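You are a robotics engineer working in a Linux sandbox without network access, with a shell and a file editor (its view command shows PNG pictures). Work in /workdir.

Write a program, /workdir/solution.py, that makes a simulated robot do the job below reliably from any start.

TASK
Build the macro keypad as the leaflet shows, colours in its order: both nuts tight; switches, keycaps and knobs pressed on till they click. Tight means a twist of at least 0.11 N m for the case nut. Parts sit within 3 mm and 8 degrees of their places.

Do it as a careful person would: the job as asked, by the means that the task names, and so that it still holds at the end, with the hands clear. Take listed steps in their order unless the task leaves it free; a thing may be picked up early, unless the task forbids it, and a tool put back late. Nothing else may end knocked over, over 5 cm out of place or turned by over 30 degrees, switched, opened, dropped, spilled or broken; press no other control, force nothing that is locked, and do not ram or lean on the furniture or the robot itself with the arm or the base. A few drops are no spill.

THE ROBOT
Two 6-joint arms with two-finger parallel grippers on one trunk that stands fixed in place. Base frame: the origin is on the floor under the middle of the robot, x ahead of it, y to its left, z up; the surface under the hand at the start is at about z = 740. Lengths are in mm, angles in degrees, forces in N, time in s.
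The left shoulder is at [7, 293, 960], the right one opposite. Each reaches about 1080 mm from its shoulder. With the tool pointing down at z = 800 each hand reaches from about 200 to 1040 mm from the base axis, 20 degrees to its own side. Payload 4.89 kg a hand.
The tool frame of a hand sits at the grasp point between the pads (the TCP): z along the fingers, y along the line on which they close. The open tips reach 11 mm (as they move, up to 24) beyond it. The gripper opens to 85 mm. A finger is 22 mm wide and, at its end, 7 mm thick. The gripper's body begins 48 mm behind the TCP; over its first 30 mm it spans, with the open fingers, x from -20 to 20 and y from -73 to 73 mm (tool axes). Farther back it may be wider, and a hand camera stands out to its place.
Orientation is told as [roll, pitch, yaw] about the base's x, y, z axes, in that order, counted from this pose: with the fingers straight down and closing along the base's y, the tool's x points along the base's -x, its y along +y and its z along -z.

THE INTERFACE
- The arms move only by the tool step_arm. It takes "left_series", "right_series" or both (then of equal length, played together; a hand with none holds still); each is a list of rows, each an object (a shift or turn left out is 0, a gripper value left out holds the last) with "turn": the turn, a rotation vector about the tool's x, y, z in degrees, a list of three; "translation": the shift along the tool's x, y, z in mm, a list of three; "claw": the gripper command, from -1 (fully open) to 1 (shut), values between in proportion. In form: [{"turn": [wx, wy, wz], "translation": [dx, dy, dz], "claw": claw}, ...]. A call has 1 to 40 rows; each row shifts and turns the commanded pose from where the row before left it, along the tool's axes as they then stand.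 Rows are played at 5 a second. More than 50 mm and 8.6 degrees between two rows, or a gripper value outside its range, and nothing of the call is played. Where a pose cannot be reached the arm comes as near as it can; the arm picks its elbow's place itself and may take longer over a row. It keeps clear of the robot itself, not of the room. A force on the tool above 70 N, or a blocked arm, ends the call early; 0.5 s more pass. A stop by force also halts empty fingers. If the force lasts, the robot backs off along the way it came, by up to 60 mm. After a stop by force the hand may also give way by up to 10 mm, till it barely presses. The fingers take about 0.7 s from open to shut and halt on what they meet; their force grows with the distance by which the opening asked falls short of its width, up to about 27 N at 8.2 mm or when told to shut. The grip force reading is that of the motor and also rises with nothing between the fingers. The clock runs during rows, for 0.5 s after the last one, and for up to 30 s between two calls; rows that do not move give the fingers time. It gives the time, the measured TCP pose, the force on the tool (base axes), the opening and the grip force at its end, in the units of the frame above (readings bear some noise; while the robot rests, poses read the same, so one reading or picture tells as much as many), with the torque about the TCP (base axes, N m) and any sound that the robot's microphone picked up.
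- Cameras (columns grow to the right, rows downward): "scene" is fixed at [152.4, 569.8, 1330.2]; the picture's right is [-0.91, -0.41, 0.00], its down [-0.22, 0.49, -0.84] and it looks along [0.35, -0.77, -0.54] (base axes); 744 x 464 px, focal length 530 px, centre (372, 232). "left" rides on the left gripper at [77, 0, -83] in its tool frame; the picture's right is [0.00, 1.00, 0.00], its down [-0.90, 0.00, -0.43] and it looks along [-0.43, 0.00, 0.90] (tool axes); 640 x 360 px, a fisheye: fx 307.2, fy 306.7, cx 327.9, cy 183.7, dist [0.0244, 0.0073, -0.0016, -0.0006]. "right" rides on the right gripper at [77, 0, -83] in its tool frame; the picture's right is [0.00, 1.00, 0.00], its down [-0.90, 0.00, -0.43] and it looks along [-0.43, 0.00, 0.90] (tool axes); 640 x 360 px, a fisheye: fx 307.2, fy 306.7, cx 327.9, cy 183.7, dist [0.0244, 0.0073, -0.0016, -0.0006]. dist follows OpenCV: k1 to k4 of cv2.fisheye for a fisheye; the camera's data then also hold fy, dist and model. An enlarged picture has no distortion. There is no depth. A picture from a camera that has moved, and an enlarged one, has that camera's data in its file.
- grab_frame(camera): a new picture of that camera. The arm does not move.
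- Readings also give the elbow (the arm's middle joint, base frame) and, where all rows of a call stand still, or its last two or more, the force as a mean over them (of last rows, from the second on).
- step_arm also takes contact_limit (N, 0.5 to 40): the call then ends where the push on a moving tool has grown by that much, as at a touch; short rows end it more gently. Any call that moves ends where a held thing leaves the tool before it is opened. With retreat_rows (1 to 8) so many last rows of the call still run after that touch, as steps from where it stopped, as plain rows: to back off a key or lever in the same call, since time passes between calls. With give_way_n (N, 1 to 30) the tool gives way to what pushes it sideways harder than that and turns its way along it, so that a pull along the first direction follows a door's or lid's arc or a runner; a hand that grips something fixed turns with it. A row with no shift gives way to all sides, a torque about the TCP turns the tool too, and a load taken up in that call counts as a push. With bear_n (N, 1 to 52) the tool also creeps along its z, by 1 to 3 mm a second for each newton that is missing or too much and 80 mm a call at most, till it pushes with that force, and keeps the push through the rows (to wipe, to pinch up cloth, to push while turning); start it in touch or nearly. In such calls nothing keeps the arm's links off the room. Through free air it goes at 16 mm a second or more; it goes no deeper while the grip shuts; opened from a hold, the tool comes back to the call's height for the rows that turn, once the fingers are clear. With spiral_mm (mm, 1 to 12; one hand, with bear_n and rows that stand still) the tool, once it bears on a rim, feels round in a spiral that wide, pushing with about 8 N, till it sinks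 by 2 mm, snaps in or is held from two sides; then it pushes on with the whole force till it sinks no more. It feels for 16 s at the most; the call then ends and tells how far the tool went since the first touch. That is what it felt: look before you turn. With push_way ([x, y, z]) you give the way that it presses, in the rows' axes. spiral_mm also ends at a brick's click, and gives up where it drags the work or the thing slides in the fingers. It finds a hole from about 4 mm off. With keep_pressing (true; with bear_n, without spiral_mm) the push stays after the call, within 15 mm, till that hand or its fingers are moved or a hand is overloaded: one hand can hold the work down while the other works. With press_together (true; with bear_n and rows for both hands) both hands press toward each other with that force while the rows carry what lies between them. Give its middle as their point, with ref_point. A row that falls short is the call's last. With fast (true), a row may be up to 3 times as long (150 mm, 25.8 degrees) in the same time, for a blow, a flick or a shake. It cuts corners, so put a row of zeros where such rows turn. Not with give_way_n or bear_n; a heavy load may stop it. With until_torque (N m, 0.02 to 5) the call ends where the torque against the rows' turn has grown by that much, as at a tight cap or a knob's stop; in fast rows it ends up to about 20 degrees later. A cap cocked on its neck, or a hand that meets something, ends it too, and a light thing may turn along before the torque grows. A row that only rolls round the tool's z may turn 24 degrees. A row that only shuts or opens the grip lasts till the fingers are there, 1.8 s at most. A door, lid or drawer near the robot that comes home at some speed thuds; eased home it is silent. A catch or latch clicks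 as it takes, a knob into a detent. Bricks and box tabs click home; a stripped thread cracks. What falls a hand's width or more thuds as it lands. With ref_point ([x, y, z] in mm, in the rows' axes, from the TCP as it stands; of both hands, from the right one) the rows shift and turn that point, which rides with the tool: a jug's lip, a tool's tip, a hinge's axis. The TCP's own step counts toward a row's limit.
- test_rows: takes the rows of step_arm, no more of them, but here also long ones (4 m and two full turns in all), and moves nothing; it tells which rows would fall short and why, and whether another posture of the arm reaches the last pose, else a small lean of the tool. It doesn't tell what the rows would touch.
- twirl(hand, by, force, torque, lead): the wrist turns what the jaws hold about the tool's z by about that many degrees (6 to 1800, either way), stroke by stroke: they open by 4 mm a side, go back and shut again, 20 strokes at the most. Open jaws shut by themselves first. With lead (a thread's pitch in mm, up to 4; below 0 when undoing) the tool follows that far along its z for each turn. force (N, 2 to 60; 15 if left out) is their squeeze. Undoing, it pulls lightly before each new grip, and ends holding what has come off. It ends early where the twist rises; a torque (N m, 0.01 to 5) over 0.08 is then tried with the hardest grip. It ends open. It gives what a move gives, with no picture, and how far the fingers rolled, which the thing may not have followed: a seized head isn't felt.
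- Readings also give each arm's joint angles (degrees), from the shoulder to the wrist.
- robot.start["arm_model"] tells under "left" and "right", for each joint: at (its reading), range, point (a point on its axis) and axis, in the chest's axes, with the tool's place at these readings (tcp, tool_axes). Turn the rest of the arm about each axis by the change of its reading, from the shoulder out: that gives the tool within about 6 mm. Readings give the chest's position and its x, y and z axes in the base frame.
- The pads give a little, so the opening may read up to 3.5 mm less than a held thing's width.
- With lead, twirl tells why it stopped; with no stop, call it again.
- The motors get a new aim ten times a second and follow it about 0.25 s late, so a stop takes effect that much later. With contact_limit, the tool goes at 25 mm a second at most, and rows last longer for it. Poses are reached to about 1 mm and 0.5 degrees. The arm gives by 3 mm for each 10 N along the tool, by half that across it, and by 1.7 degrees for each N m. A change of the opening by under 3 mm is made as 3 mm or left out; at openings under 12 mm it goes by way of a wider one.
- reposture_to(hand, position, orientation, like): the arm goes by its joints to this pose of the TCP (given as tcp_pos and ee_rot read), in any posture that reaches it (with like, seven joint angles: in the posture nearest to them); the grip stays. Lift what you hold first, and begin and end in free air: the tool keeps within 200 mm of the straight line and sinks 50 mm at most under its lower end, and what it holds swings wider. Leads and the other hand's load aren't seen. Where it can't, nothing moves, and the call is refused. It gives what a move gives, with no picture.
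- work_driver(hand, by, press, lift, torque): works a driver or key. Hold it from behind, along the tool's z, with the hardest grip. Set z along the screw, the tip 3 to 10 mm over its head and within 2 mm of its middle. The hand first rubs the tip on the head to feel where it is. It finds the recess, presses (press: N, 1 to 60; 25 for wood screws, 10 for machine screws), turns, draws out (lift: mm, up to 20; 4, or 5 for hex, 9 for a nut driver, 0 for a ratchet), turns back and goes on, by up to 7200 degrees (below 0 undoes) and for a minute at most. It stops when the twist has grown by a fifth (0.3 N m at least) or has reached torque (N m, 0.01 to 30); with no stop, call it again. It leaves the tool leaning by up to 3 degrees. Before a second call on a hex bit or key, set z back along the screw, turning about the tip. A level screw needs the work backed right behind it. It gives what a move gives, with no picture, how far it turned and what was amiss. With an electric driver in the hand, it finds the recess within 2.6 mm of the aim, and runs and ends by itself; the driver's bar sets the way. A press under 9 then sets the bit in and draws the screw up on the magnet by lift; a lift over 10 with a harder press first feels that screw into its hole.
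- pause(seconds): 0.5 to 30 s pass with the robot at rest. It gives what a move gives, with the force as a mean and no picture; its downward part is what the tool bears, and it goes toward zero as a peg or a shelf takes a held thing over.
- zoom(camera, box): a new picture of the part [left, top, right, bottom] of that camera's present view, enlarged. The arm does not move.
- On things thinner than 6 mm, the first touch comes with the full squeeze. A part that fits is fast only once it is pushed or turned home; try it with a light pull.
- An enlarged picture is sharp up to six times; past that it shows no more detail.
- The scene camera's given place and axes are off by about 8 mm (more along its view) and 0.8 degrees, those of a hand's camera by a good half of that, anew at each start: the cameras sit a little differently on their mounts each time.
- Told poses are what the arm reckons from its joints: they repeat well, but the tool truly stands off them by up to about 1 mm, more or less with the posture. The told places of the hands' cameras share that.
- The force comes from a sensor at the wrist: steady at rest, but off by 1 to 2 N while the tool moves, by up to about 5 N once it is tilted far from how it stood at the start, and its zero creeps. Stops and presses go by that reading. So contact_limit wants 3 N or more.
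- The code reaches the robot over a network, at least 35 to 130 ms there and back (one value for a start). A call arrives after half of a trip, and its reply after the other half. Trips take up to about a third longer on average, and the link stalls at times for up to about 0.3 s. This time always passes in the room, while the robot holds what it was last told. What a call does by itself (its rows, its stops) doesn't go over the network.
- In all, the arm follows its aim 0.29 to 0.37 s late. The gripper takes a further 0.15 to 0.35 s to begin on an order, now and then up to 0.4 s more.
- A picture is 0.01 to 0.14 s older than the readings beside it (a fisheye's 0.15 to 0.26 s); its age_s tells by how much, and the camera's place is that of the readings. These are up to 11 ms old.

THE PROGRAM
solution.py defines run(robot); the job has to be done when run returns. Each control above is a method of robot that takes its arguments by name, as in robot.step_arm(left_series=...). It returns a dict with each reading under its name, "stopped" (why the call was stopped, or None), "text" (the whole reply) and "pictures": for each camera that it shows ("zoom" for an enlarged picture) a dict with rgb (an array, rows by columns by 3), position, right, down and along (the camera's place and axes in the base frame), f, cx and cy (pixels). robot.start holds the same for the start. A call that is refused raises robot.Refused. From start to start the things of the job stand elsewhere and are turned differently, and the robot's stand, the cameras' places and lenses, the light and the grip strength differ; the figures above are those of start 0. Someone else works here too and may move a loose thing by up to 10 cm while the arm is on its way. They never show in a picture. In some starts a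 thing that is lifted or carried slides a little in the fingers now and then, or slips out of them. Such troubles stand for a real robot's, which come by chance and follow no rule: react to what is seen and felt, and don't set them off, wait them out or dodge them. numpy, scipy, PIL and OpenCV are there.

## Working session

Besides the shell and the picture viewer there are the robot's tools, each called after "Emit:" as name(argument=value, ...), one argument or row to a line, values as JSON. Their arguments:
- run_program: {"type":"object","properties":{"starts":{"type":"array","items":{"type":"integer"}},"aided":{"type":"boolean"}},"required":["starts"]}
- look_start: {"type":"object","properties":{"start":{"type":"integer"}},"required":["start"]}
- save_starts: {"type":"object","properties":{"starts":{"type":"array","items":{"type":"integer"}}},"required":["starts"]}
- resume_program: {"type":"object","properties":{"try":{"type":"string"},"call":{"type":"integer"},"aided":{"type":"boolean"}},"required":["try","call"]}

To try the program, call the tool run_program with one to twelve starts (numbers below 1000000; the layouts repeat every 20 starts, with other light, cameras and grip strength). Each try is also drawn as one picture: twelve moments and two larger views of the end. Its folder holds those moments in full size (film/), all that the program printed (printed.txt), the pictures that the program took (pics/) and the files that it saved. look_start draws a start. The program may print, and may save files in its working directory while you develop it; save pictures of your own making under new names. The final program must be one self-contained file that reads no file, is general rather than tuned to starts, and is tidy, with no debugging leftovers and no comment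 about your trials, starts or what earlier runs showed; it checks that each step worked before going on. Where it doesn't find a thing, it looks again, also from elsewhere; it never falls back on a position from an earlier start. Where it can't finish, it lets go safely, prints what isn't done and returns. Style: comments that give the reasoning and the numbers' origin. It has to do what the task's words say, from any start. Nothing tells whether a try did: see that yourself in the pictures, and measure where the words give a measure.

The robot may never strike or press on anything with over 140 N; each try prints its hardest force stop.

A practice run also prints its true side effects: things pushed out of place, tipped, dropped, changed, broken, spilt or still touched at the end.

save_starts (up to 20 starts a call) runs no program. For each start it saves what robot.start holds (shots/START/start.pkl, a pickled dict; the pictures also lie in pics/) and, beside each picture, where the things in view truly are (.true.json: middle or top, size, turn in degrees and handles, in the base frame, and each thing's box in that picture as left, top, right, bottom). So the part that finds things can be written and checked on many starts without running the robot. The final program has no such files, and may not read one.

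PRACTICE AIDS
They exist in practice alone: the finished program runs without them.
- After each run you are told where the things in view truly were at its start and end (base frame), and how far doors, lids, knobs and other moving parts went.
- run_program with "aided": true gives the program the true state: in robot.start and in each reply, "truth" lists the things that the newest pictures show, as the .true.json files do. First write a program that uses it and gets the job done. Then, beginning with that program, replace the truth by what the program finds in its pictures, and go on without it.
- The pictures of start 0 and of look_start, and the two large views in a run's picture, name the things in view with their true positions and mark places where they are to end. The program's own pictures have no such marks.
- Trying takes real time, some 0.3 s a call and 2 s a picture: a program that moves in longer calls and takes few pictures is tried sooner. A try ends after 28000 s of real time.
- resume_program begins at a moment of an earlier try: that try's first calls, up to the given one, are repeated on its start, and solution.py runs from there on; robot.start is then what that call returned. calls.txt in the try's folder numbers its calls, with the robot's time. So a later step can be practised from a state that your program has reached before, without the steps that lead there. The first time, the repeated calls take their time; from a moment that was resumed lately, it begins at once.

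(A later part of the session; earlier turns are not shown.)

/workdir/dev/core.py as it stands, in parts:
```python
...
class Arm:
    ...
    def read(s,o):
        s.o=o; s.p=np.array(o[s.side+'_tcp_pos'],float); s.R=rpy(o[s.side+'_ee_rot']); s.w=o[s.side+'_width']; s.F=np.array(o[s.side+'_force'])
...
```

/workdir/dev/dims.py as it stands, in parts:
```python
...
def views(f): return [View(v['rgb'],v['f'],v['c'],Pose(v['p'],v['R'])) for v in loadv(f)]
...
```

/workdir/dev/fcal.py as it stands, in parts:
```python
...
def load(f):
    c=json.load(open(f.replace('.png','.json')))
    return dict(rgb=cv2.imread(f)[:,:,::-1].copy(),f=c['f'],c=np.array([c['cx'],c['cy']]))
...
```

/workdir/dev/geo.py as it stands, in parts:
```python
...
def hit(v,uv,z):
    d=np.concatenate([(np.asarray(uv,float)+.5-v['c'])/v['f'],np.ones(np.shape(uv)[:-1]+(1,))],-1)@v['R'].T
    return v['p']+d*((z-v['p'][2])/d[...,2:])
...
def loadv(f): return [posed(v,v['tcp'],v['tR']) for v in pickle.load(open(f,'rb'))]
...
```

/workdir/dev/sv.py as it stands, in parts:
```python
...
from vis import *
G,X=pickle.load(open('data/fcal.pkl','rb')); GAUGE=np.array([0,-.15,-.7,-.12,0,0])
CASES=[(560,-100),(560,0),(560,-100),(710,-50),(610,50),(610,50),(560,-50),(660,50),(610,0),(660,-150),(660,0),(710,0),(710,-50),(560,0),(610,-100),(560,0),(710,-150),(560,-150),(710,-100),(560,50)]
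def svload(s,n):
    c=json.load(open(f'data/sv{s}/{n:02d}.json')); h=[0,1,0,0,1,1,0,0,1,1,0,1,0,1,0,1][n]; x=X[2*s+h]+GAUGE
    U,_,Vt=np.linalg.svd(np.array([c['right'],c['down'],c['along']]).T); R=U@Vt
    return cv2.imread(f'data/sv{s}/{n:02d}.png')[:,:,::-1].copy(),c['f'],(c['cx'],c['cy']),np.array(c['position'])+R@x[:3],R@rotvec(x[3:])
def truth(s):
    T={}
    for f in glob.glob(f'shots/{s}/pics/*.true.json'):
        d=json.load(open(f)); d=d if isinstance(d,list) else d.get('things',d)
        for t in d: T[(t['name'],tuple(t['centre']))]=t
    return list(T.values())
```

View /tmp/m.png

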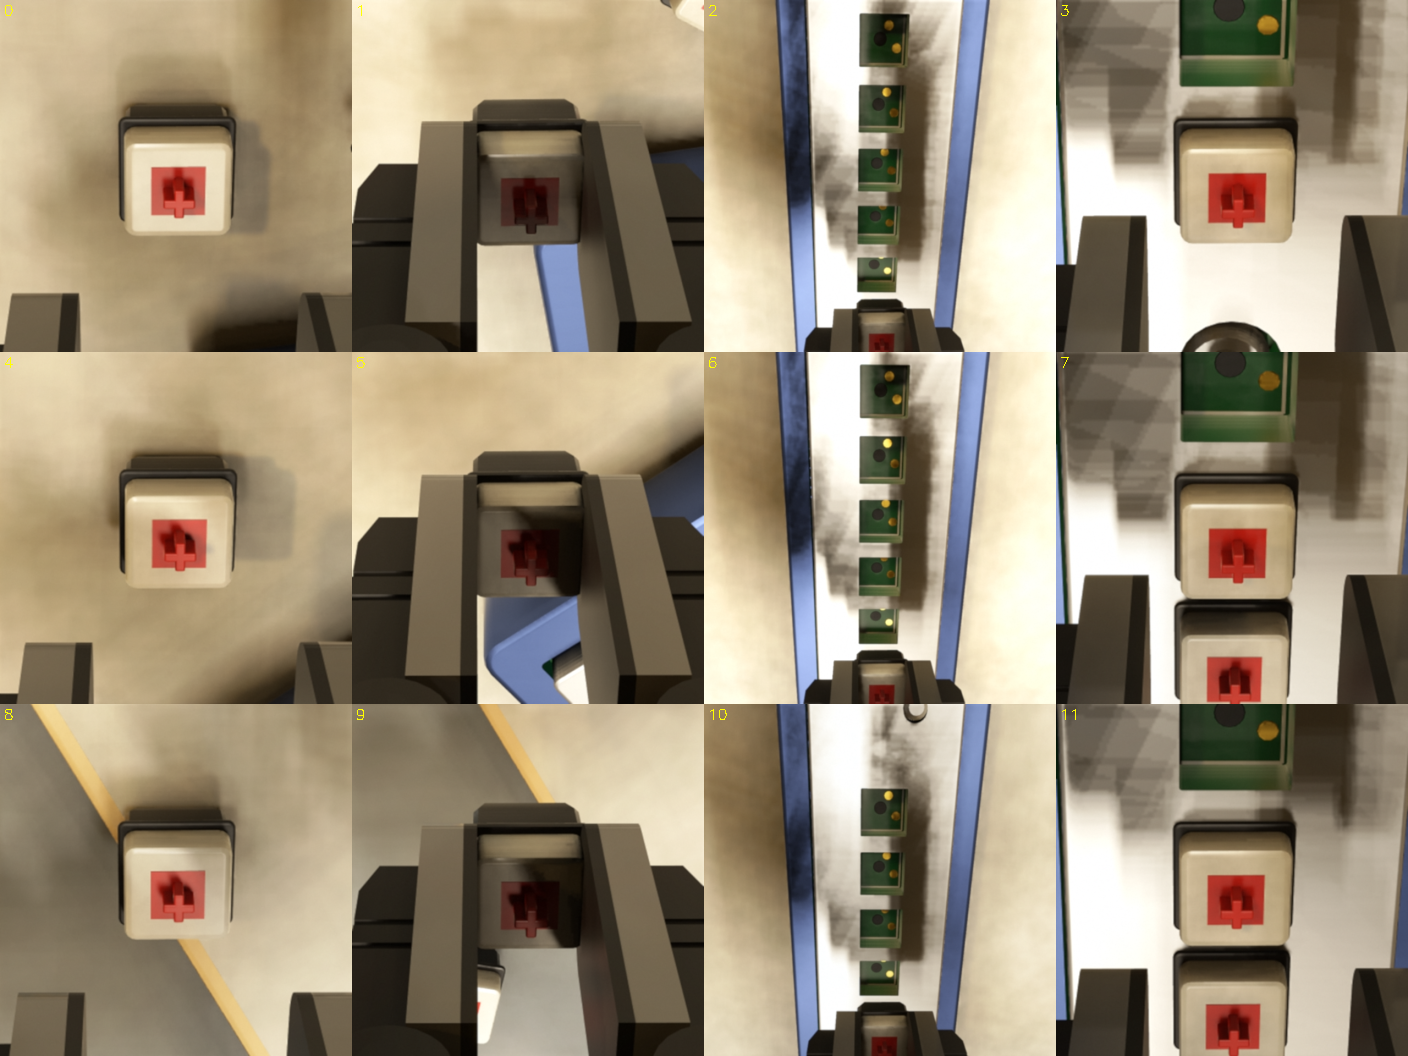

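```bash
cd /workdir; cat runs/009_start3/solution.py | sed -n '/^def run/,$p'; grep -E "see (sw|hand|plate|swin)" runs/016_start3/printed.txt | head -16; python3 - <<'E'
import sys; sys.path.insert(0,'dev')
from geo import *
V=loadv('runs/016_start3/views.pkl')
ims=[V[4]['rgb'][150:480,160:490],V[5]['rgb'][150:480,160:490],V[7]['rgb'][170:500,170:500]]
im=np.hstack([cv2.resize((255*(i/255.)**.7).astype(np.uint8),None,fx=1.5,fy=1.5,interpolation=cv2.INTER_CUBIC) for i in ims])
cv2.imwrite('/tmp/m.png',im[:,:,::-1])
E
```

```text
def run(robot):
    L=Arm(robot,'left'); Rr=Arm(robot,'right')
    both(L,Rr,L.rows([600,140,1050],rpy([0,0,0])),Rr.rows([600,-240,1050],rpy([0,0,0])))
    best=None
    for a in (L,Rr):
        p=robot.zoom(camera=a.side,box=[108,110,548,130])['pictures']['zoom']
        im=cv2.GaussianBlur(p['rgb'],(0,0),1.2).astype(float)
        m=((im[...,2]>1.15*im[...,1])&(im[...,2]>1.3*im[...,0])&(im[...,2]>25)).astype(np.uint8)
        n,lab,stt,_=cv2.connectedComponentsWithStats(cv2.morphologyEx(m,cv2.MORPH_CLOSE,np.ones((5,5))))
        if n>1:
            k=1+np.argmax(stt[1:,4]); G=ground(p,lab==k,765); ext=np.ptp(G[:,1])
            if best is None or ext>best[0]: best=(ext,(G.min(0)+G.max(0))/2)
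    C=best[1]
    for dx in (130,-90):
        both(L,Rr,L.rows([C[0]+dx+50,C[1]+180,1050],rpy([0,0,0])),Rr.rows([C[0]+dx+50,C[1]-200,1050],rpy([0,0,0])),2)
        for a in (L,Rr):
            for box in ([108,50,388,60],[268,50,548,60]): robot.zoom(camera=a.side,box=box)
    both(L,Rr,L.rows([C[0]-20,C[1]+200,930],rpy([0,25,0])),Rr.rows([C[0]-20,C[1]-220,930],rpy([0,25,0])),2)
    for c in (-1,0,1):
        if c>-1: both(L,Rr,[{'claw':c}],[{'claw':c}])
        for a in (L,Rr): robot.zoom(camera=a.side,box=[158,270,498,310])
        open('w.txt','a').write(f'{L.w} {Rr.w}\n')
see sw [681.16 117.   748.2 ] [-9.7  0.  -0. ] 0.87 moved [ 0.16  0.   -0.  ]
see hand [679.6  116.44 791.95] [-11.2   5.6  -1.1] 0.73 moved [-1.49 -0.69 -0.45]
see plate [707.63 -47.46 765.2 ] [-0.2 -0.   0. ] 0.63 moved [ 0.13 -0.76  0.  ]
see swin [707.99 -61.86 766.94] [ 0.2 -0.   0. ] 0.84 moved [0.41 0.85 1.74]
see sw [715.21 116.87 748.2 ] [-39.1   0.    0. ] 0.88 moved [ 0.21 -0.13 -0.  ]
see hand [714.23 117.18 792.66] [-40.    3.9   0.9] 0.72 moved [-1.27  0.01 -0.34]
see plate [707.73 -47.25 765.2 ] [-0.3 -0.   0. ] 0.61 moved [ 0.23 -0.55  0.  ]
see swin [708.25 -42.76 767.61] [-0.2 -0.   0. ] 0.83 moved [0.5  0.69 2.41]
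see sw [625.16 175.03 748.2 ] [-28.3   0.   -0. ] 0.87 moved [ 0.16  0.03 -0.  ]
see hand [623.83 174.74 792.81] [-29.2   1.9  -0.5] 0.7 moved [-0.9  -0.35 -0.39]
see plate [707.84 -47.38 765.2 ] [-0.3 -0.  -0. ] 0.54 moved [ 0.34 -0.68  0.  ]
see swin [708.21 -23.67 767.25] [ 0. -0. -0.] 0.83 moved [0.25 0.86 2.05]
see sw [625.27 244.05 748.2 ] [-25.6  -0.    0. ] 0.88 moved [0.27 0.05 0.  ]
see hand [623.99 243.52 793.06] [-26.5   3.7  -0.3] 0.73 moved [-1.27 -0.58 -0.54]
see plate [707.81 -47.32 765.2 ] [-0.3 -0.   0. ] 0.63 moved [ 0.31 -0.62  0.  ]
see swin [708.48  -4.21 767.5 ] [-0.3 -0.   0. ] 0.83 moved [0.44 1.21 2.3 ]
```

View /tmp/m.png

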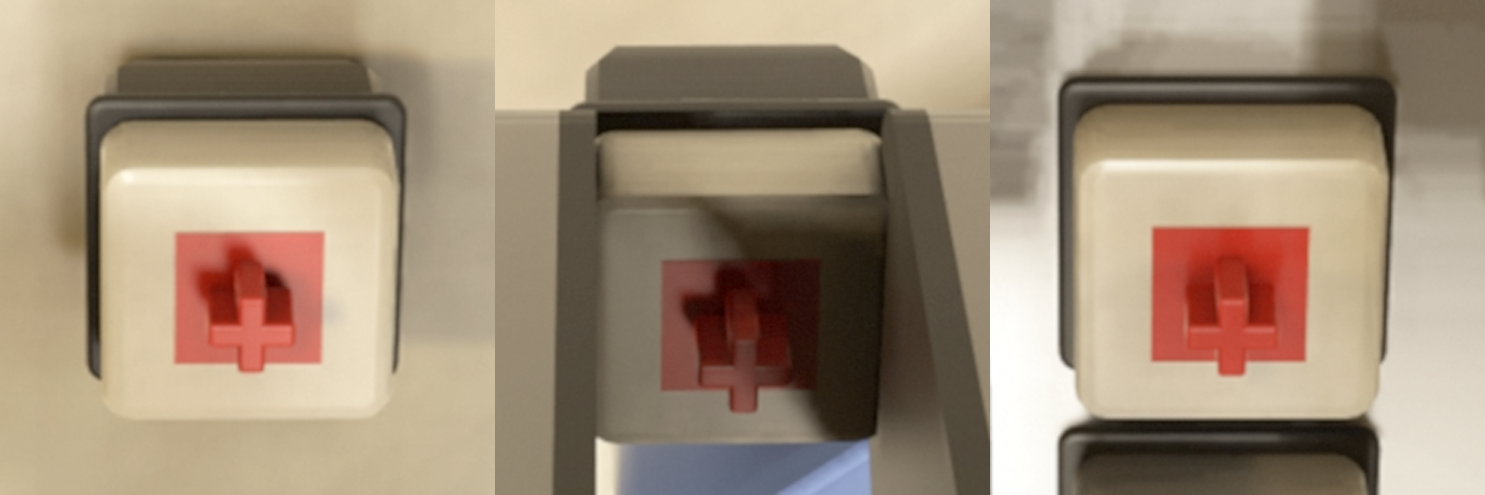

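```bash
cd /workdir; cat > /tmp/d.py <<'E'
import sys; sys.path.insert(0,'dev')
from geo import *
V=loadv('runs/016_start3/views.pkl')
# hand-picked pixels (enlarged 1.5x crops)
def px(v,x,y,ox,oy,k): return np.array([(x-495*k+.5)/1.5-.5+ox,(y+.5)/1.5-.5+oy])
v=V[4]; R=v['tR']; 
def at(v,x,y,z,ox=160,oy=150,k=0): return (hit(v,px(v,x,y,ox,oy,k),748.2+z)-v['tcp'])@v['tR']
for z in (13.5,14,14.3):
  a,b,c,d=at(v,176,232,z),at(v,325,232,z),at(v,176,363,z),at(v,323,363,z); print('red',z,a[:2],b[:2],c[:2],d[:2],(a+b+c+d)[:2]/4)
print('base near',at(v,245,59,0)[:2],at(v,128,60,0)[:2],at(v,362,60,0)[:2],at(v,107,90,0)[:2],at(v,383,90,0)[:2])
print('flange',at(v,245,95,8)[:2],at(v,86,110,8.5)[:2],at(v,407,110,8.5)[:2],at(v,93,378,9)[:2])
print('white near foot',at(v,245,121,9)[:2],'far top',at(v,245,419,13.7)[:2],'sides',at(v,101,200,12)[:2],at(v,398,200,12)[:2])
print('cross',at(v,252,372,17.8)[:2],at(v,252,298,17.8)[:2],at(v,208,335,17.8)[:2],at(v,294,335,17.8)[:2],at(v,240,360,17.8)[:2],at(v,264,360,17.8)[:2])
E
python3 /tmp/d.py
```

```text
red 13.5 [ 3.4  -3.65] [3.37 3.45] [-3.73 -3.61] [-3.76  3.53] [-0.18 -0.07]
red 14 [ 3.65 -3.66] [3.62 3.42] [-3.46 -3.62] [-3.48  3.49] [ 0.08 -0.09]
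red 14.3 [ 3.8  -3.67] [3.78 3.4 ] [-3.29 -3.62] [-3.32  3.47] [ 0.24 -0.1 ]
base near [6.37 0.05] [ 6.34 -5.88] [6.3  5.99] [ 4.66 -6.95] [4.62 7.11]
flange [ 8.05 -0.24] [ 7.5  -7.95] [7.45 7.6 ] [-7.07 -7.67]
white near foot [ 7.12 -0.26] far top [-6.76 -0.22] sides [ 4.37 -7.23] [4.32 7.01]
cross [-1.85 -0.1 ] [ 2.11 -0.16] [ 0.15 -2.2 ] [0.13 1.84] [-1.2  -0.68] [-1.2   0.46]
```

```bash
mkdir -p /workdir/src; cd /workdir; cat > src/10_geometry.py <<'E'
# ---------------------------------------------------------------------------------------------
# Geometry. Lengths in mm, angles in degrees.
# ---------------------------------------------------------------------------------------------

X, Y, Z = np.eye(3)
DOWN = np.diag([-1.0, 1.0, -1.0])  # the tool's axes at roll = pitch = yaw = 0


def unit(v):
    return v / (np.linalg.norm(v, axis=-1, keepdims=True) + 1e-12)


def turn(vector):
    """Rotation matrix of a rotation vector in degrees."""
    return Rotation.from_rotvec(vector, degrees=True).as_matrix()


def turn_vector(matrix):
    return Rotation.from_matrix(matrix).as_rotvec(degrees=True)


def angle(a, b):
    return float(np.degrees(np.arctan2(np.linalg.norm(np.cross(a, b)), a @ b)))


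def turn_onto(a, b):
    """The shortest rotation that takes direction a to direction b."""
    return turn(unit(np.cross(a, b)) * angle(a, b))


def wrap(degrees, period=360):
    return (degrees + period / 2) % period - period / 2


class Pose:
    """A frame: its origin p, and its axes as the columns of R."""

    def __init__(self, p=(0, 0, 0), R=np.eye(3)):
        self.p, self.R = np.array(p, float), np.array(R, float)

    def __call__(self, points):
        return np.asarray(points, float) @ self.R.T + self.p

    def __mul__(self, other):
        return Pose(self(other.p), self.R @ other.R)

    def inverse(self):
        return Pose(-self.R.T @ self.p, self.R.T)

    def shifted(self, by):
        return Pose(self.p + by, self.R)

    def turned(self, rotation, about):
        return Pose(about + rotation @ (self.p - about), rotation @ self.R)

    @property
    def tilt(self):
        return angle(self.R[:, 2], Z)

    @property
    def yaw(self):
        return float(np.degrees(np.arctan2(self.R[1, 0] - self.R[0, 1], self.R[0, 0] + self.R[1, 1])))


def rectangle(a, b, z, radius=0.05, at=(0, 0), corner_points=4):
    """Level outline with half sizes a and b and rounded corners."""
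    quarter = np.repeat(np.arange(4), corner_points)
    t = np.radians(90 * quarter + np.tile(np.linspace(0, 90, corner_points), 4))
    x = (a - radius) * np.array([1, -1, -1, 1])[quarter] + radius * np.cos(t)
    y = (b - radius) * np.array([1, 1, -1, -1])[quarter] + radius * np.sin(t)
    return np.c_[at[0] + x, at[1] + y, np.full(len(t), z)]


def circle(radius, z, at=(0, 0)):
    t = np.radians(np.arange(0, 360, 15))
    return np.c_[at[0] + radius * np.cos(t), at[1] + radius * np.sin(t), np.full(len(t), z)]


def block(a, b, bottom, top, bevel, radius=None, at=(0, 0)):
    radius = radius or bevel
    inner = max(radius - bevel, 0.05)
    return [rectangle(a - bevel, b - bevel, bottom, inner, at), rectangle(a, b, bottom + bevel, radius, at),
            rectangle(a, b, top - bevel, radius, at), rectangle(a - bevel, b - bevel, top, inner, at)]


def rod(radius, bottom, top, at=(0, 0), bevel=0.0):
    return [circle(radius, bottom, at), circle(radius, top - bevel, at), circle(radius - bevel, top, at)]


def along(loop, step):
    """Evenly spaced points on a closed line, and the line's direction at each."""
    legs = np.roll(loop, -1, 0) - loop
    lengths = np.linalg.norm(legs, axis=1)
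    ends = np.r_[0, np.cumsum(lengths)]
    count = max(8, int(ends[-1] / step))
    at = (np.arange(count) + 0.5) * ends[-1] / count
    k = np.searchsorted(ends, at) - 1
    return loop[k] + legs[k] * ((at - ends[k]) / lengths[k])[:, None], unit(legs[k])


class Shape:
    """A thing's form: convex solids, and marks (closed lines such as the rims of holes)."""

    def __init__(self, solids, marks=(), step=1.0):
        self.step = step  # spacing of the points that are compared with a picture
        self.loops = list(marks)
        self.marks = [along(loop, step) for loop in marks]
        self.solids = [np.vstack(solid) for solid in solids]
        self.faces = [np.unique(ConvexHull(solid).equations.round(3), axis=0) for solid in self.solids]
        self.points = np.vstack(self.solids)
        self.middle = (self.points.min(0) + self.points.max(0)) / 2
        self.radius = np.linalg.norm(self.points - self.middle, axis=1).max()

    def distance(self, points):
        """From points in the shape's frame to its surface (a lower bound); negative inside."""
        return np.min([(points @ f[:, :3].T + f[:, 3]).max(1) for f in self.faces], axis=0)

    def hides(self, points, eye):
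        """Which of the points (in the shape's frame) can't be seen from the eye."""
        rays = unit(eye - points)
        hidden = np.zeros(len(points), bool)
        for f in self.faces:
            height = points @ f[:, :3].T + f[:, 3] + 0.15  # shrunk, so that it doesn't hide its own skin
            slope = rays @ f[:, :3].T
            cross = -height / np.where(np.abs(slope) < 1e-9, 1e-9, slope)
            enter = np.maximum(np.where(slope < 0, cross, 0).max(1), 0)
            hidden |= np.where(slope >= 0, cross, 1e9).min(1) - enter > 0.4
        return hidden

    def edges(self, pose, view):
        """Points on the outlines and marks that the view shows, with their directions."""
        lines = list(self.marks)
        for solid in self.solids:
            outline = cv2.convexHull(view.project(pose(solid)).astype(np.float32), returnPoints=False)
            lines.append(along(solid[outline[:, 0]], self.step))
        points, directions = (np.vstack(column) for column in zip(*lines))
        seen = ~self.hides(points, pose.inverse()(view.camera.p))
        return pose(points[seen]), directions[seen] @ pose.R.T

    def resting(self, R, middle, floor):
        """The pose with these axes, its middle over the given point and its foot on the floor."""
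        p = np.r_[middle[:2], 0] - R @ self.middle
        p[2] = floor - (self.points @ R[2]).min()
        return Pose(p, R)


E
cat > src/20_vision.py <<'E'
# ---------------------------------------------------------------------------------------------
# Vision. A thing is found by laying its known edges over the edges in the pictures: `scan`
# tries all places and turns coarsely, `refine` then fits the pose to a fraction of a pixel.
# ---------------------------------------------------------------------------------------------

def sample(image, uv):
    return cv2.remap(image, uv[..., 0].astype(np.float32), uv[..., 1].astype(np.float32),
                     cv2.INTER_LINEAR, borderMode=cv2.BORDER_REPLICATE)


class View:
    """A pinhole picture with its camera's pose. `clear` is 0 where the fingers are in the way."""

    def __init__(self, rgb, f, centre, camera, clear=None):
        self.rgb, self.f, self.centre, self.camera = rgb, f, np.array(centre, float), camera
        self.clear = np.ones(rgb.shape[:2], np.uint8) if clear is None else clear
        self.clear[:3] = self.clear[-3:] = self.clear[:, :3] = self.clear[:, -3:] = 0
        self.tones = {}

    def project(self, points):
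        q = (points - self.camera.p) @ self.camera.R
        return self.centre + self.f * q[..., :2] / np.maximum(q[..., 2:], 1)

    def ground(self, uv, z):
        """Where the rays through these pixels reach height z."""
        rays = np.insert((np.asarray(uv, float) - self.centre) / self.f, 2, 1, axis=-1) @ self.camera.R.T
        return self.camera.p + rays * (z - self.camera.p[2]) / rays[..., 2:]

    def scale(self, point):
        """Pixels per mm at a point."""
        return self.f / max(1.0, (point - self.camera.p) @ self.camera.R[:, 2])

    def shows(self, points):
        return sample(self.clear, self.project(points)[None])[0] > 0

    def tone(self, blur):
        """The root of the colours, which evens out the contrast of dark and bright edges."""
        blur = round(max(blur, 1.0) * 2) / 2
        if blur not in self.tones:
            self.tones[blur] = cv2.GaussianBlur(np.sqrt(self.rgb.astype(np.float32) + 4), (0, 0), blur)
        return self.tones[blur]

    def cover(self, shape, pose, grow=0.0):
        """The pixels that a shape covers, grown (or shrunk) by so many mm."""
        mask = np.zeros(self.clear.shape, np.uint8)
        for solid in shape.solids:
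            uv = np.clip(self.project(pose(solid)), -1e4, 1e4)
            cv2.fillConvexPoly(mask, cv2.convexHull(np.round(uv).astype(np.int32)), 1)
        size = 2 * min(40, round(abs(grow) * self.scale(pose(shape.middle)))) + 1
        return (cv2.dilate if grow > 0 else cv2.erode)(mask, np.ones((size, size), np.uint8)) > 0

    def normals(self, points, directions):
        uv = self.project(points)
        tangent = unit(self.project(points + 0.1 * directions) - uv)
        return uv, np.c_[tangent[:, 1], -tangent[:, 0]]


def overhead(views, middle, half, z, px):
    """The views redrawn as one picture from straight above, px pixels per mm at height z.

    A single view keeps its camera's place, so that upright sides still show as they did. The
    result's `grain` holds each pixel's edge as strength * (cos, sin) of twice its direction.
    """
    size = np.round(2 * px * np.broadcast_to(half, 2)).astype(int)
    eye = views[0].camera.p if len(views) == 1 else np.r_[middle[:2], 2e4]
    centre = size / 2 + px * (eye[:2] - middle[:2]) * [1, -1]
    top = View(np.zeros((size[1], size[0], 3)), px * (eye[2] - z), centre, Pose(eye, np.diag([1, -1, -1])))
    points = top.ground(np.stack(np.meshgrid(np.arange(size[0]), np.arange(size[1])), -1), z)
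    total, weights = np.zeros((size[1], size[0], 5)), np.zeros((size[1], size[0]))
    for view in views:
        uv = view.project(points)
        tone = sample(view.tone(0.6 * view.scale(np.r_[middle[:2], z]) / px), uv)
        dy, dx = np.gradient(tone, axis=(0, 1))
        grain = np.stack([(dx * dx - dy * dy).sum(2), (2 * dx * dy).sum(2)], -1)
        strength = np.linalg.norm(grain, axis=2, keepdims=True)
        # A steeper look is trusted more; an edge counts fully from about 0.3 tones per pixel.
        weight = sample(view.clear, uv) * unit(view.camera.p - points)[..., 2] ** 30
        total += weight[..., None] * np.concatenate([tone ** 2 - 4, grain / (strength + 0.03)], -1)
        weights += weight
    total = (total / (weights[..., None] + 1e-30)).astype(np.float32)
    top.rgb, top.grain, top.clear = total[..., :3], total[..., 3:], (weights > 0).astype(np.uint8)
    return top


def scan(shape, poses, top, reach=None, paint=None):
    """Slides each of the poses over an overhead picture; gives (score, pose), the best first.

    `paint` is a picture of how well each pixel's colour suits the shape, from -1 to 1.
    """
    layers = top.grain if paint is None else np.dstack([top.grain, paint.astype(np.float32)])
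    results = []
    for pose in poses:
        middle = pose(shape.middle)
        px = top.scale(middle)
        uv, normal = top.normals(*shape.edges(pose, top))
        corner = np.floor(uv.min(0)).astype(int) - 2
        width, height = np.ceil(uv.max(0)).astype(int) + 3 - corner
        pattern = np.zeros((height, width, layers.shape[2]), np.float32)
        column, row = (np.round(uv).astype(int) - corner).T
        np.add.at(pattern, (row, column, 0), (normal[:, 0] ** 2 - normal[:, 1] ** 2) / len(uv))
        np.add.at(pattern, (row, column, 1), 2 * normal[:, 0] * normal[:, 1] / len(uv))
        if paint is not None:
            inside = cv2.fillConvexPoly(np.zeros((height, width)), cv2.convexHull(np.c_[column, row]), 1)
            pattern[..., 2] = 0.3 * inside / inside.sum()
        low, high = np.zeros(2, int), np.array(layers.shape[1::-1])
        if reach:
            low = np.maximum(corner - round(reach * px), 0)
            high = corner + [width, height] + round(reach * px)
        scores = cv2.matchTemplate(layers[low[1]:high[1], low[0]:high[0]], pattern, cv2.TM_CCORR)
        _, score, _, where = cv2.minMaxLoc(scores)
        results.append((score, pose.shifted(np.r_[(low + where - corner) * [1, -1] / px, 0])))
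    return sorted(results, key=lambda result: -result[0])


def nearest_edges(view, points, directions, reach):
    """For each model point: how far off (mm) the picture's edge is, which way, and its strength."""
    uv, normal = view.normals(points, directions)
    px = view.scale(points.mean(0))
    span = max(2.0, reach * px)
    step = max(0.5, span / 12)
    k = np.arange(-span - step, span + 1.5 * step, step)
    profile = sample(view.tone(max(0.1 * px, span / 8)), uv[:, None] + normal[:, None] * k[:, None])
    slope = np.linalg.norm(profile[:, 2:] - profile[:, :-2], axis=2) / (2 * step)
    peak = (slope[:, 1:-1] >= slope[:, :-2]) & (slope[:, 1:-1] > slope[:, 2:])
    merit = peak * np.sqrt(slope[:, 1:-1]) * np.exp(-(k[2:-2] / span) ** 2)
    best, rows = np.argmax(merit, 1) + 1, np.arange(len(uv))
    a, b, c = slope[rows, best - 1], slope[rows, best], slope[rows, best + 1]
    offset = k[best + 1] + step * np.clip((a - c) / (2 * (a - 2 * b + c) - 1e-9), -0.5, 0.5)
    return offset / px, normal, b * px * (merit.max(1) > 0)


# How far a fit may move from its first guess: x, y, z (mm) and turns about them (degrees).
FLAT = (30, 30, 0, 0, 0, 60)
FREE = (30, 30, 30, 60, 60, 60)


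def refine(shape, pose, views, freedom=FLAT, reaches=(2, 1.2, 0.7, 0.5), axes=np.eye(3)):
    """Fits a pose to the views. Gives it with the share of the shape's edges that were met."""
    prior = np.diag(1 / (np.r_[freedom[:3], np.radians(freedom[3:])] + 1e-5) ** 2)
    moved, quality = np.zeros(6), 0.0
    for reach in reaches:
        middle, rows = pose(shape.middle), []
        for view in views:
            points, directions = shape.edges(pose, view)
            seen = view.shows(points)
            if seen.sum() < 8:
                continue
            points = points[seen]
            offset, normal, strength = nearest_edges(view, points, directions[seen], reach)
            q = (points - view.camera.p) @ view.camera.R
            pull = np.c_[normal, -(normal * q[:, :2]).sum(1) / q[:, 2]] @ view.camera.R.T
            pull *= view.f / q[:, 2:] / view.scale(points.mean(0))
            slack = np.full(len(points), max(0.25, 0.8 / view.scale(points.mean(0))))
            rows.append(np.c_[pull @ axes, np.cross(points - middle, pull) @ axes,
                              offset, strength / (strength + 0.5), slack])
        if not rows:
            return pose, 0.0
        rows = np.vstack(rows)
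        J, offset, trust, slack = rows[:, :6], rows[:, 6], rows[:, 7], rows[:, 8]
        step = np.zeros(6)
        for _ in range(5):
            weight = trust / (1 + ((offset - J @ step) / (reach / 3)) ** 2)
            step = np.linalg.solve(J.T @ (weight[:, None] * J) + prior, J.T @ (weight * offset) - prior @ moved)
        moved += step
        pose = pose.turned(turn(np.degrees(axes @ step[3:])), middle).shifted(axes @ step[:3])
        quality = float(np.mean(trust * np.exp(-0.5 * ((offset - J @ step) / slack) ** 2)))
    return pose, quality


E
cat > dev/head.py <<'E'
import itertools
import cv2
import numpy as np
from scipy.optimize import least_squares, linear_sum_assignment
from scipy.spatial import ConvexHull
from scipy.spatial.transform import Rotation
E
cat > dev/lib.py <<'E'
"""exec the program's sources into this namespace + offline helpers"""
import glob,json,pickle,time,sys,os
os.chdir('/workdir')
exec(open('dev/head.py').read())
for _f in sorted(glob.glob('src/[1-9]*.py')): exec(compile(open(_f).read(),_f,'exec'))
np.set_printoptions(suppress=True,precision=2,linewidth=170)
Pose.__repr__=lambda s:f'{s.p.round(1)} y{s.yaw:.1f} t{s.tilt:.1f}'
_G,_X=pickle.load(open('data/fcal.pkl','rb')); _GAUGE=np.array([0,-.15,-.7,-.12,0,0])
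CASES=[(560,-100),(560,0),(560,-100),(710,-50),(610,50),(610,50),(560,-50),(660,50),(610,0),(660,-150),(660,0),(710,0),(710,-50),(560,0),(610,-100),(560,0),(710,-150),(560,-150),(710,-100),(560,50)]
def sv(s,n):
    c=json.load(open(f'data/sv{s}/{n:02d}.json')); h=[0,1,0,0,1,1,0,0,1,1,0,1,0,1,0,1][n]; x=_X[2*s+h]+_GAUGE
    U,_,Vt=np.linalg.svd(np.array([c['right'],c['down'],c['along']]).T); R=U@Vt
    v=View(cv2.imread(f'data/sv{s}/{n:02d}.png')[:,:,::-1].copy(),c['f'],(c['cx']-.5,c['cy']-.5),Pose(np.array(c['position'])+R@x[:3],R@turn(x[3:])))
    if 'MOUNT' in globals():
        tool=Pose(c['position'],R)*MOUNT.inverse(); v.clear&=~v.cover(fingers(85),tool,1.5)
    return v
def truth(s):
    T={}
    for f in glob.glob(f'shots/{s}/pics/*.true.json'):
        for t in json.load(open(f))['things']: T[(t['name'],tuple(t['centre']))]=t
    return list(T.values())
def draw(im,v,shape,pose,col=(0,255,255),r=0):
    for u in v.project(shape.edges(pose,v)[0]): cv2.circle(im,tuple(np.round(np.clip(u,-9999,9999)).astype(int)),r,col,-1)
    return im
def u8(im,g=.8): return (255*np.clip(im/255.,0,1)**g).astype(np.uint8)
def grid(T,cols,out='/tmp/m.png',sc=1):
    T=[cv2.resize(t,None,fx=sc,fy=sc,interpolation=cv2.INTER_AREA) if sc!=1 else t for t in T]
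    while len(T)%cols: T.append(T[0]*0)
    cv2.imwrite(out,np.vstack([np.hstack(T[k:k+cols]) for k in range(0,len(T),cols)])[:,:,::-1])
def label(im,t,at=(3,12),col=(255,255,0),s=.42): return cv2.putText(im,str(t),tuple(int(a) for a in at),0,s,col)
E
cat > src/40_hand.py <<'E'
_c, _s = np.cos(np.radians(25.5)), np.sin(np.radians(25.5))
MOUNT = Pose([76.8, 0, -83.1], [[0, -_c, -_s], [1, 0, 0], [0, -_s, _c]])


def tip_depth(width):
    return np.sqrt(57.49 ** 2 - (width / 2 - 5.7) ** 2) - 33


def box(x, y, z):
    return np.array(list(itertools.product(x, y, z)), float)


def fingers(width):
    tip, solids = tip_depth(width), []
    for side in (1, -1):
        def y(*beyond):
            return side * (width / 2 + np.array(beyond))
        solids.append([box((-11, 11), y(0, 6.5), (tip, tip - 37))])
        solids.append([box((-7.5, 7.5), y(6.5, 11), (tip - 6.5,)), box((-7.5, 7.5), y(6.5, 13), (tip - 12, tip - 40))])
        solids.append([box((-14, 14), y(0, 13), (tip - 37,)), box((-14, 14), y(0, 30), (tip - 47, tip - 55)),
                       box((-20, 20), (side * 10, side * 73), (-62, -72))])
    return Shape(solids)
E
cat > /tmp/t.py <<'E'
exec(open('/workdir/dev/lib.py').read())
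T=[]
for s in (3,5,16):
    V=[sv(s,n) for n in range(2,10)]; t=time.time()
    top=overhead(V,np.array(CASES[s]),(330,520),752,.9); print(time.time()-t)
    T.append(u8(top.rgb))
grid(T,3)
E
python3 /tmp/t.py
```

```text
0.7751965522766113
0.7019798755645752
0.6742925643920898
```

View /tmp/m.png

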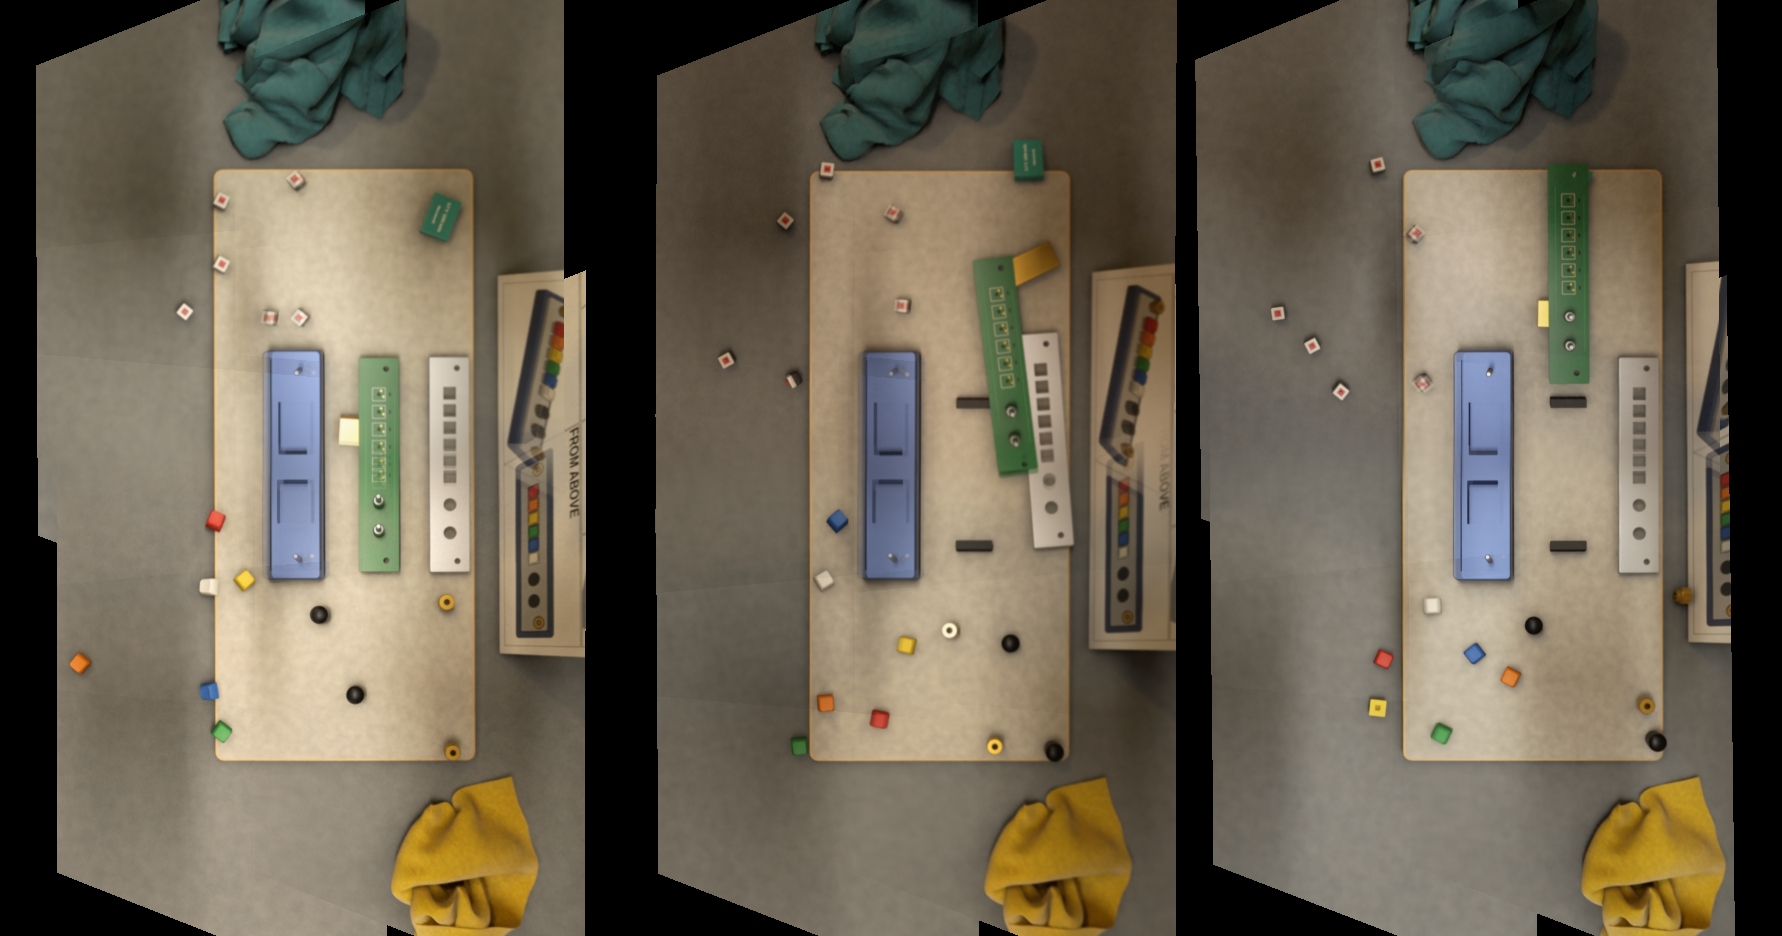

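```bash
cd /workdir; cat > /tmp/t.py <<'E'
exec(open('/workdir/dev/lib.py').read())
import collections
D=collections.defaultdict(list)
for s in range(20):
    V=[sv(s,n) for n in range(2,10)]
    for h in (0,1):
        Vs=[V[i] for i in ((0,1,4,5),(2,3,6,7))[h]]
        px=np.vstack([v.rgb[::8,::8].reshape(-1,3) for v in Vs]).astype(float)+2
        g=np.median(px/px.mean(1,keepdims=True),0); D['gain'].append(np.r_[g,np.median(px)])
        for v in Vs: v.rgb=v.rgb/g
    T=truth(s)+[dict(name='case',centre=[*CASES[s],760],tilt=0),dict(name='mat',centre=[CASES[s][0]+40,CASES[s][1]+160,748],tilt=0),dict(name='rag',centre=[CASES[s][0]+10,CASES[s][1]+420,748],tilt=0),dict(name='rag2',centre=[CASES[s][0]+190,CASES[s][1]-420,748],tilt=0)]
    for t in T:
        P=np.array(t['centre'],float)+[0,0,4]
        for v in V:
            if v.shows(P[None])[0] and angle(v.camera.p-P,Z)<25:
                u=v.project(P).astype(int); c=np.median(v.rgb[max(0,u[1]-11):u[1]+12,max(0,u[0]-11):u[0]+12].reshape(-1,3),0)
                h=cv2.cvtColor(np.float32([[c]]),cv2.COLOR_RGB2HSV)[0,0]; D[t['name']].append([(h[0]+60)%360-60,h[1],h[2],h[2]/np.median(v.rgb)])
for k,a in D.items():
    a=np.array(a); print(k[:16].ljust(16),len(a),*[np.percentile(a[:,i],[0,10,50,90,100]).round(2 if a[:,i].max()<9 else 0) for i in (0,1,3)])
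E
python3 /tmp/t.py
```

```text
gain             40 [1.04 1.08 1.12 1.16 1.2 ] [1.   1.01 1.03 1.04 1.04] [ 70.  75.  87. 114. 158.]
brass weight     34 [ 40.  43.  62. 180. 225.] [0.12 0.21 0.42 0.74 0.79] [0.45 0.97 1.97 3.69 3.98]
battery pack     22 [134. 157. 163. 174. 176.] [0.37 0.39 0.54 0.59 0.64] [0.5  0.75 1.03 1.72 1.87]
circuit board    23 [124. 130. 137. 142. 145.] [0.18 0.27 0.39 0.51 0.51] [0.54 0.62 0.93 1.41 1.79]
case nut         63 [ 34.  37.  46. 161. 213.] [0.06 0.1  0.67 0.85 0.9 ] [0.41 0.6  1.56 2.35 2.82]
keypad switch    238 [-59. -29.   2. 248. 300.] [0.02 0.05 0.11 0.24 0.45] [0.73 1.45 1.96 2.59 3.16]
red blank keycap 40 [2.05 2.63 3.6  4.27 5.67] [0.67 0.68 0.7  0.75 0.79] [1.37 1.47 1.76 1.95 2.05]
orange blank key 39 [24. 24. 26. 30. 34.] [0.55 0.71 0.77 0.82 0.87] [1.42 1.72 1.95 2.26 2.44]
yellow blank key 40 [45. 48. 51. 53. 57.] [0.56 0.69 0.74 0.81 0.86] [1.51 1.73 2.03 2.29 2.41]
green blank keyc 34 [125. 127. 129. 131. 133.] [0.43 0.47 0.52 0.61 0.63] [0.88 1.08 1.38 1.55 1.62]
mat              72 [-60. -18.  41. 256. 297.] [0.   0.01 0.02 0.07 0.77] [1.1  1.39 2.02 2.52 4.01]
switch plate     3 [22. 23. 27. 29. 30.] [0.05 0.05 0.07 0.08 0.08] [0.66 0.66 0.69 0.71 0.72]
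blue blank keyca 6 [220. 221. 221. 222. 222.] [0.64 0.64 0.65 0.7  0.7 ] [1.37 1.43 1.66 1.91 2.07]
```

```bash
cd /workdir; cat > /tmp/t.py <<'E'
exec(open('/workdir/dev/lib.py').read())
for s in (3,5,9,1):
  V=[sv(s,n) for n in (0,1,2,4,5)]
  # plane sweep: leaflet plane through foot line x0 with lean; photo-consistency between left and right views
  def rect(v,x0,lean):
    a,b=np.meshgrid(np.arange(-200,200,1.),np.arange(5,260,1.)); l=np.radians(lean)
    P=np.stack([x0+b*np.sin(l),CASES[s][1]+a,740+b*np.cos(l)],-1); uv=v.project(P)
    g=cv2.GaussianBlur(np.log(v.rgb.mean(2).astype(np.float32)+10),(0,0),.8); g=g-cv2.GaussianBlur(g,(0,0),6)
    return sample(g,uv)*sample(v.clear,uv)
  best=[]
  for x0 in np.arange(204,226,2.):
    for lean in np.arange(24,52,1.):
        I=[rect(v,CASES[s][0]+x0,lean) for v in V]; c=0
        for i,j in itertools.combinations(range(5),2):
            m=(I[i]!=0)&(I[j]!=0)
            if m.sum()>2000: c+=(I[i]*I[j])[m].sum()/np.sqrt((I[i][m]**2).sum()*(I[j][m]**2).sum())
        best.append((c,x0,lean))
  print(s,np.array(sorted(best)[::-1][:3]).round(2).tolist())
E
time python3 /tmp/t.py
```

```text
3 [[7.31, 222.0, 30.0], [7.27, 222.0, 31.0], [7.24, 220.0, 32.0]]
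5 [[9.03, 216.0, 31.0], [9.02, 218.0, 30.0], [8.94, 218.0, 29.0]]
9 [[7.99, 224.0, 29.0], [7.98, 222.0, 31.0], [7.92, 224.0, 30.0]]
1 [[7.71, 220.0, 31.0], [7.67, 220.0, 32.0], [7.62, 222.0, 30.0]]
real	1m24.649s
user	1m26.802s
sys	0m2.777s
```

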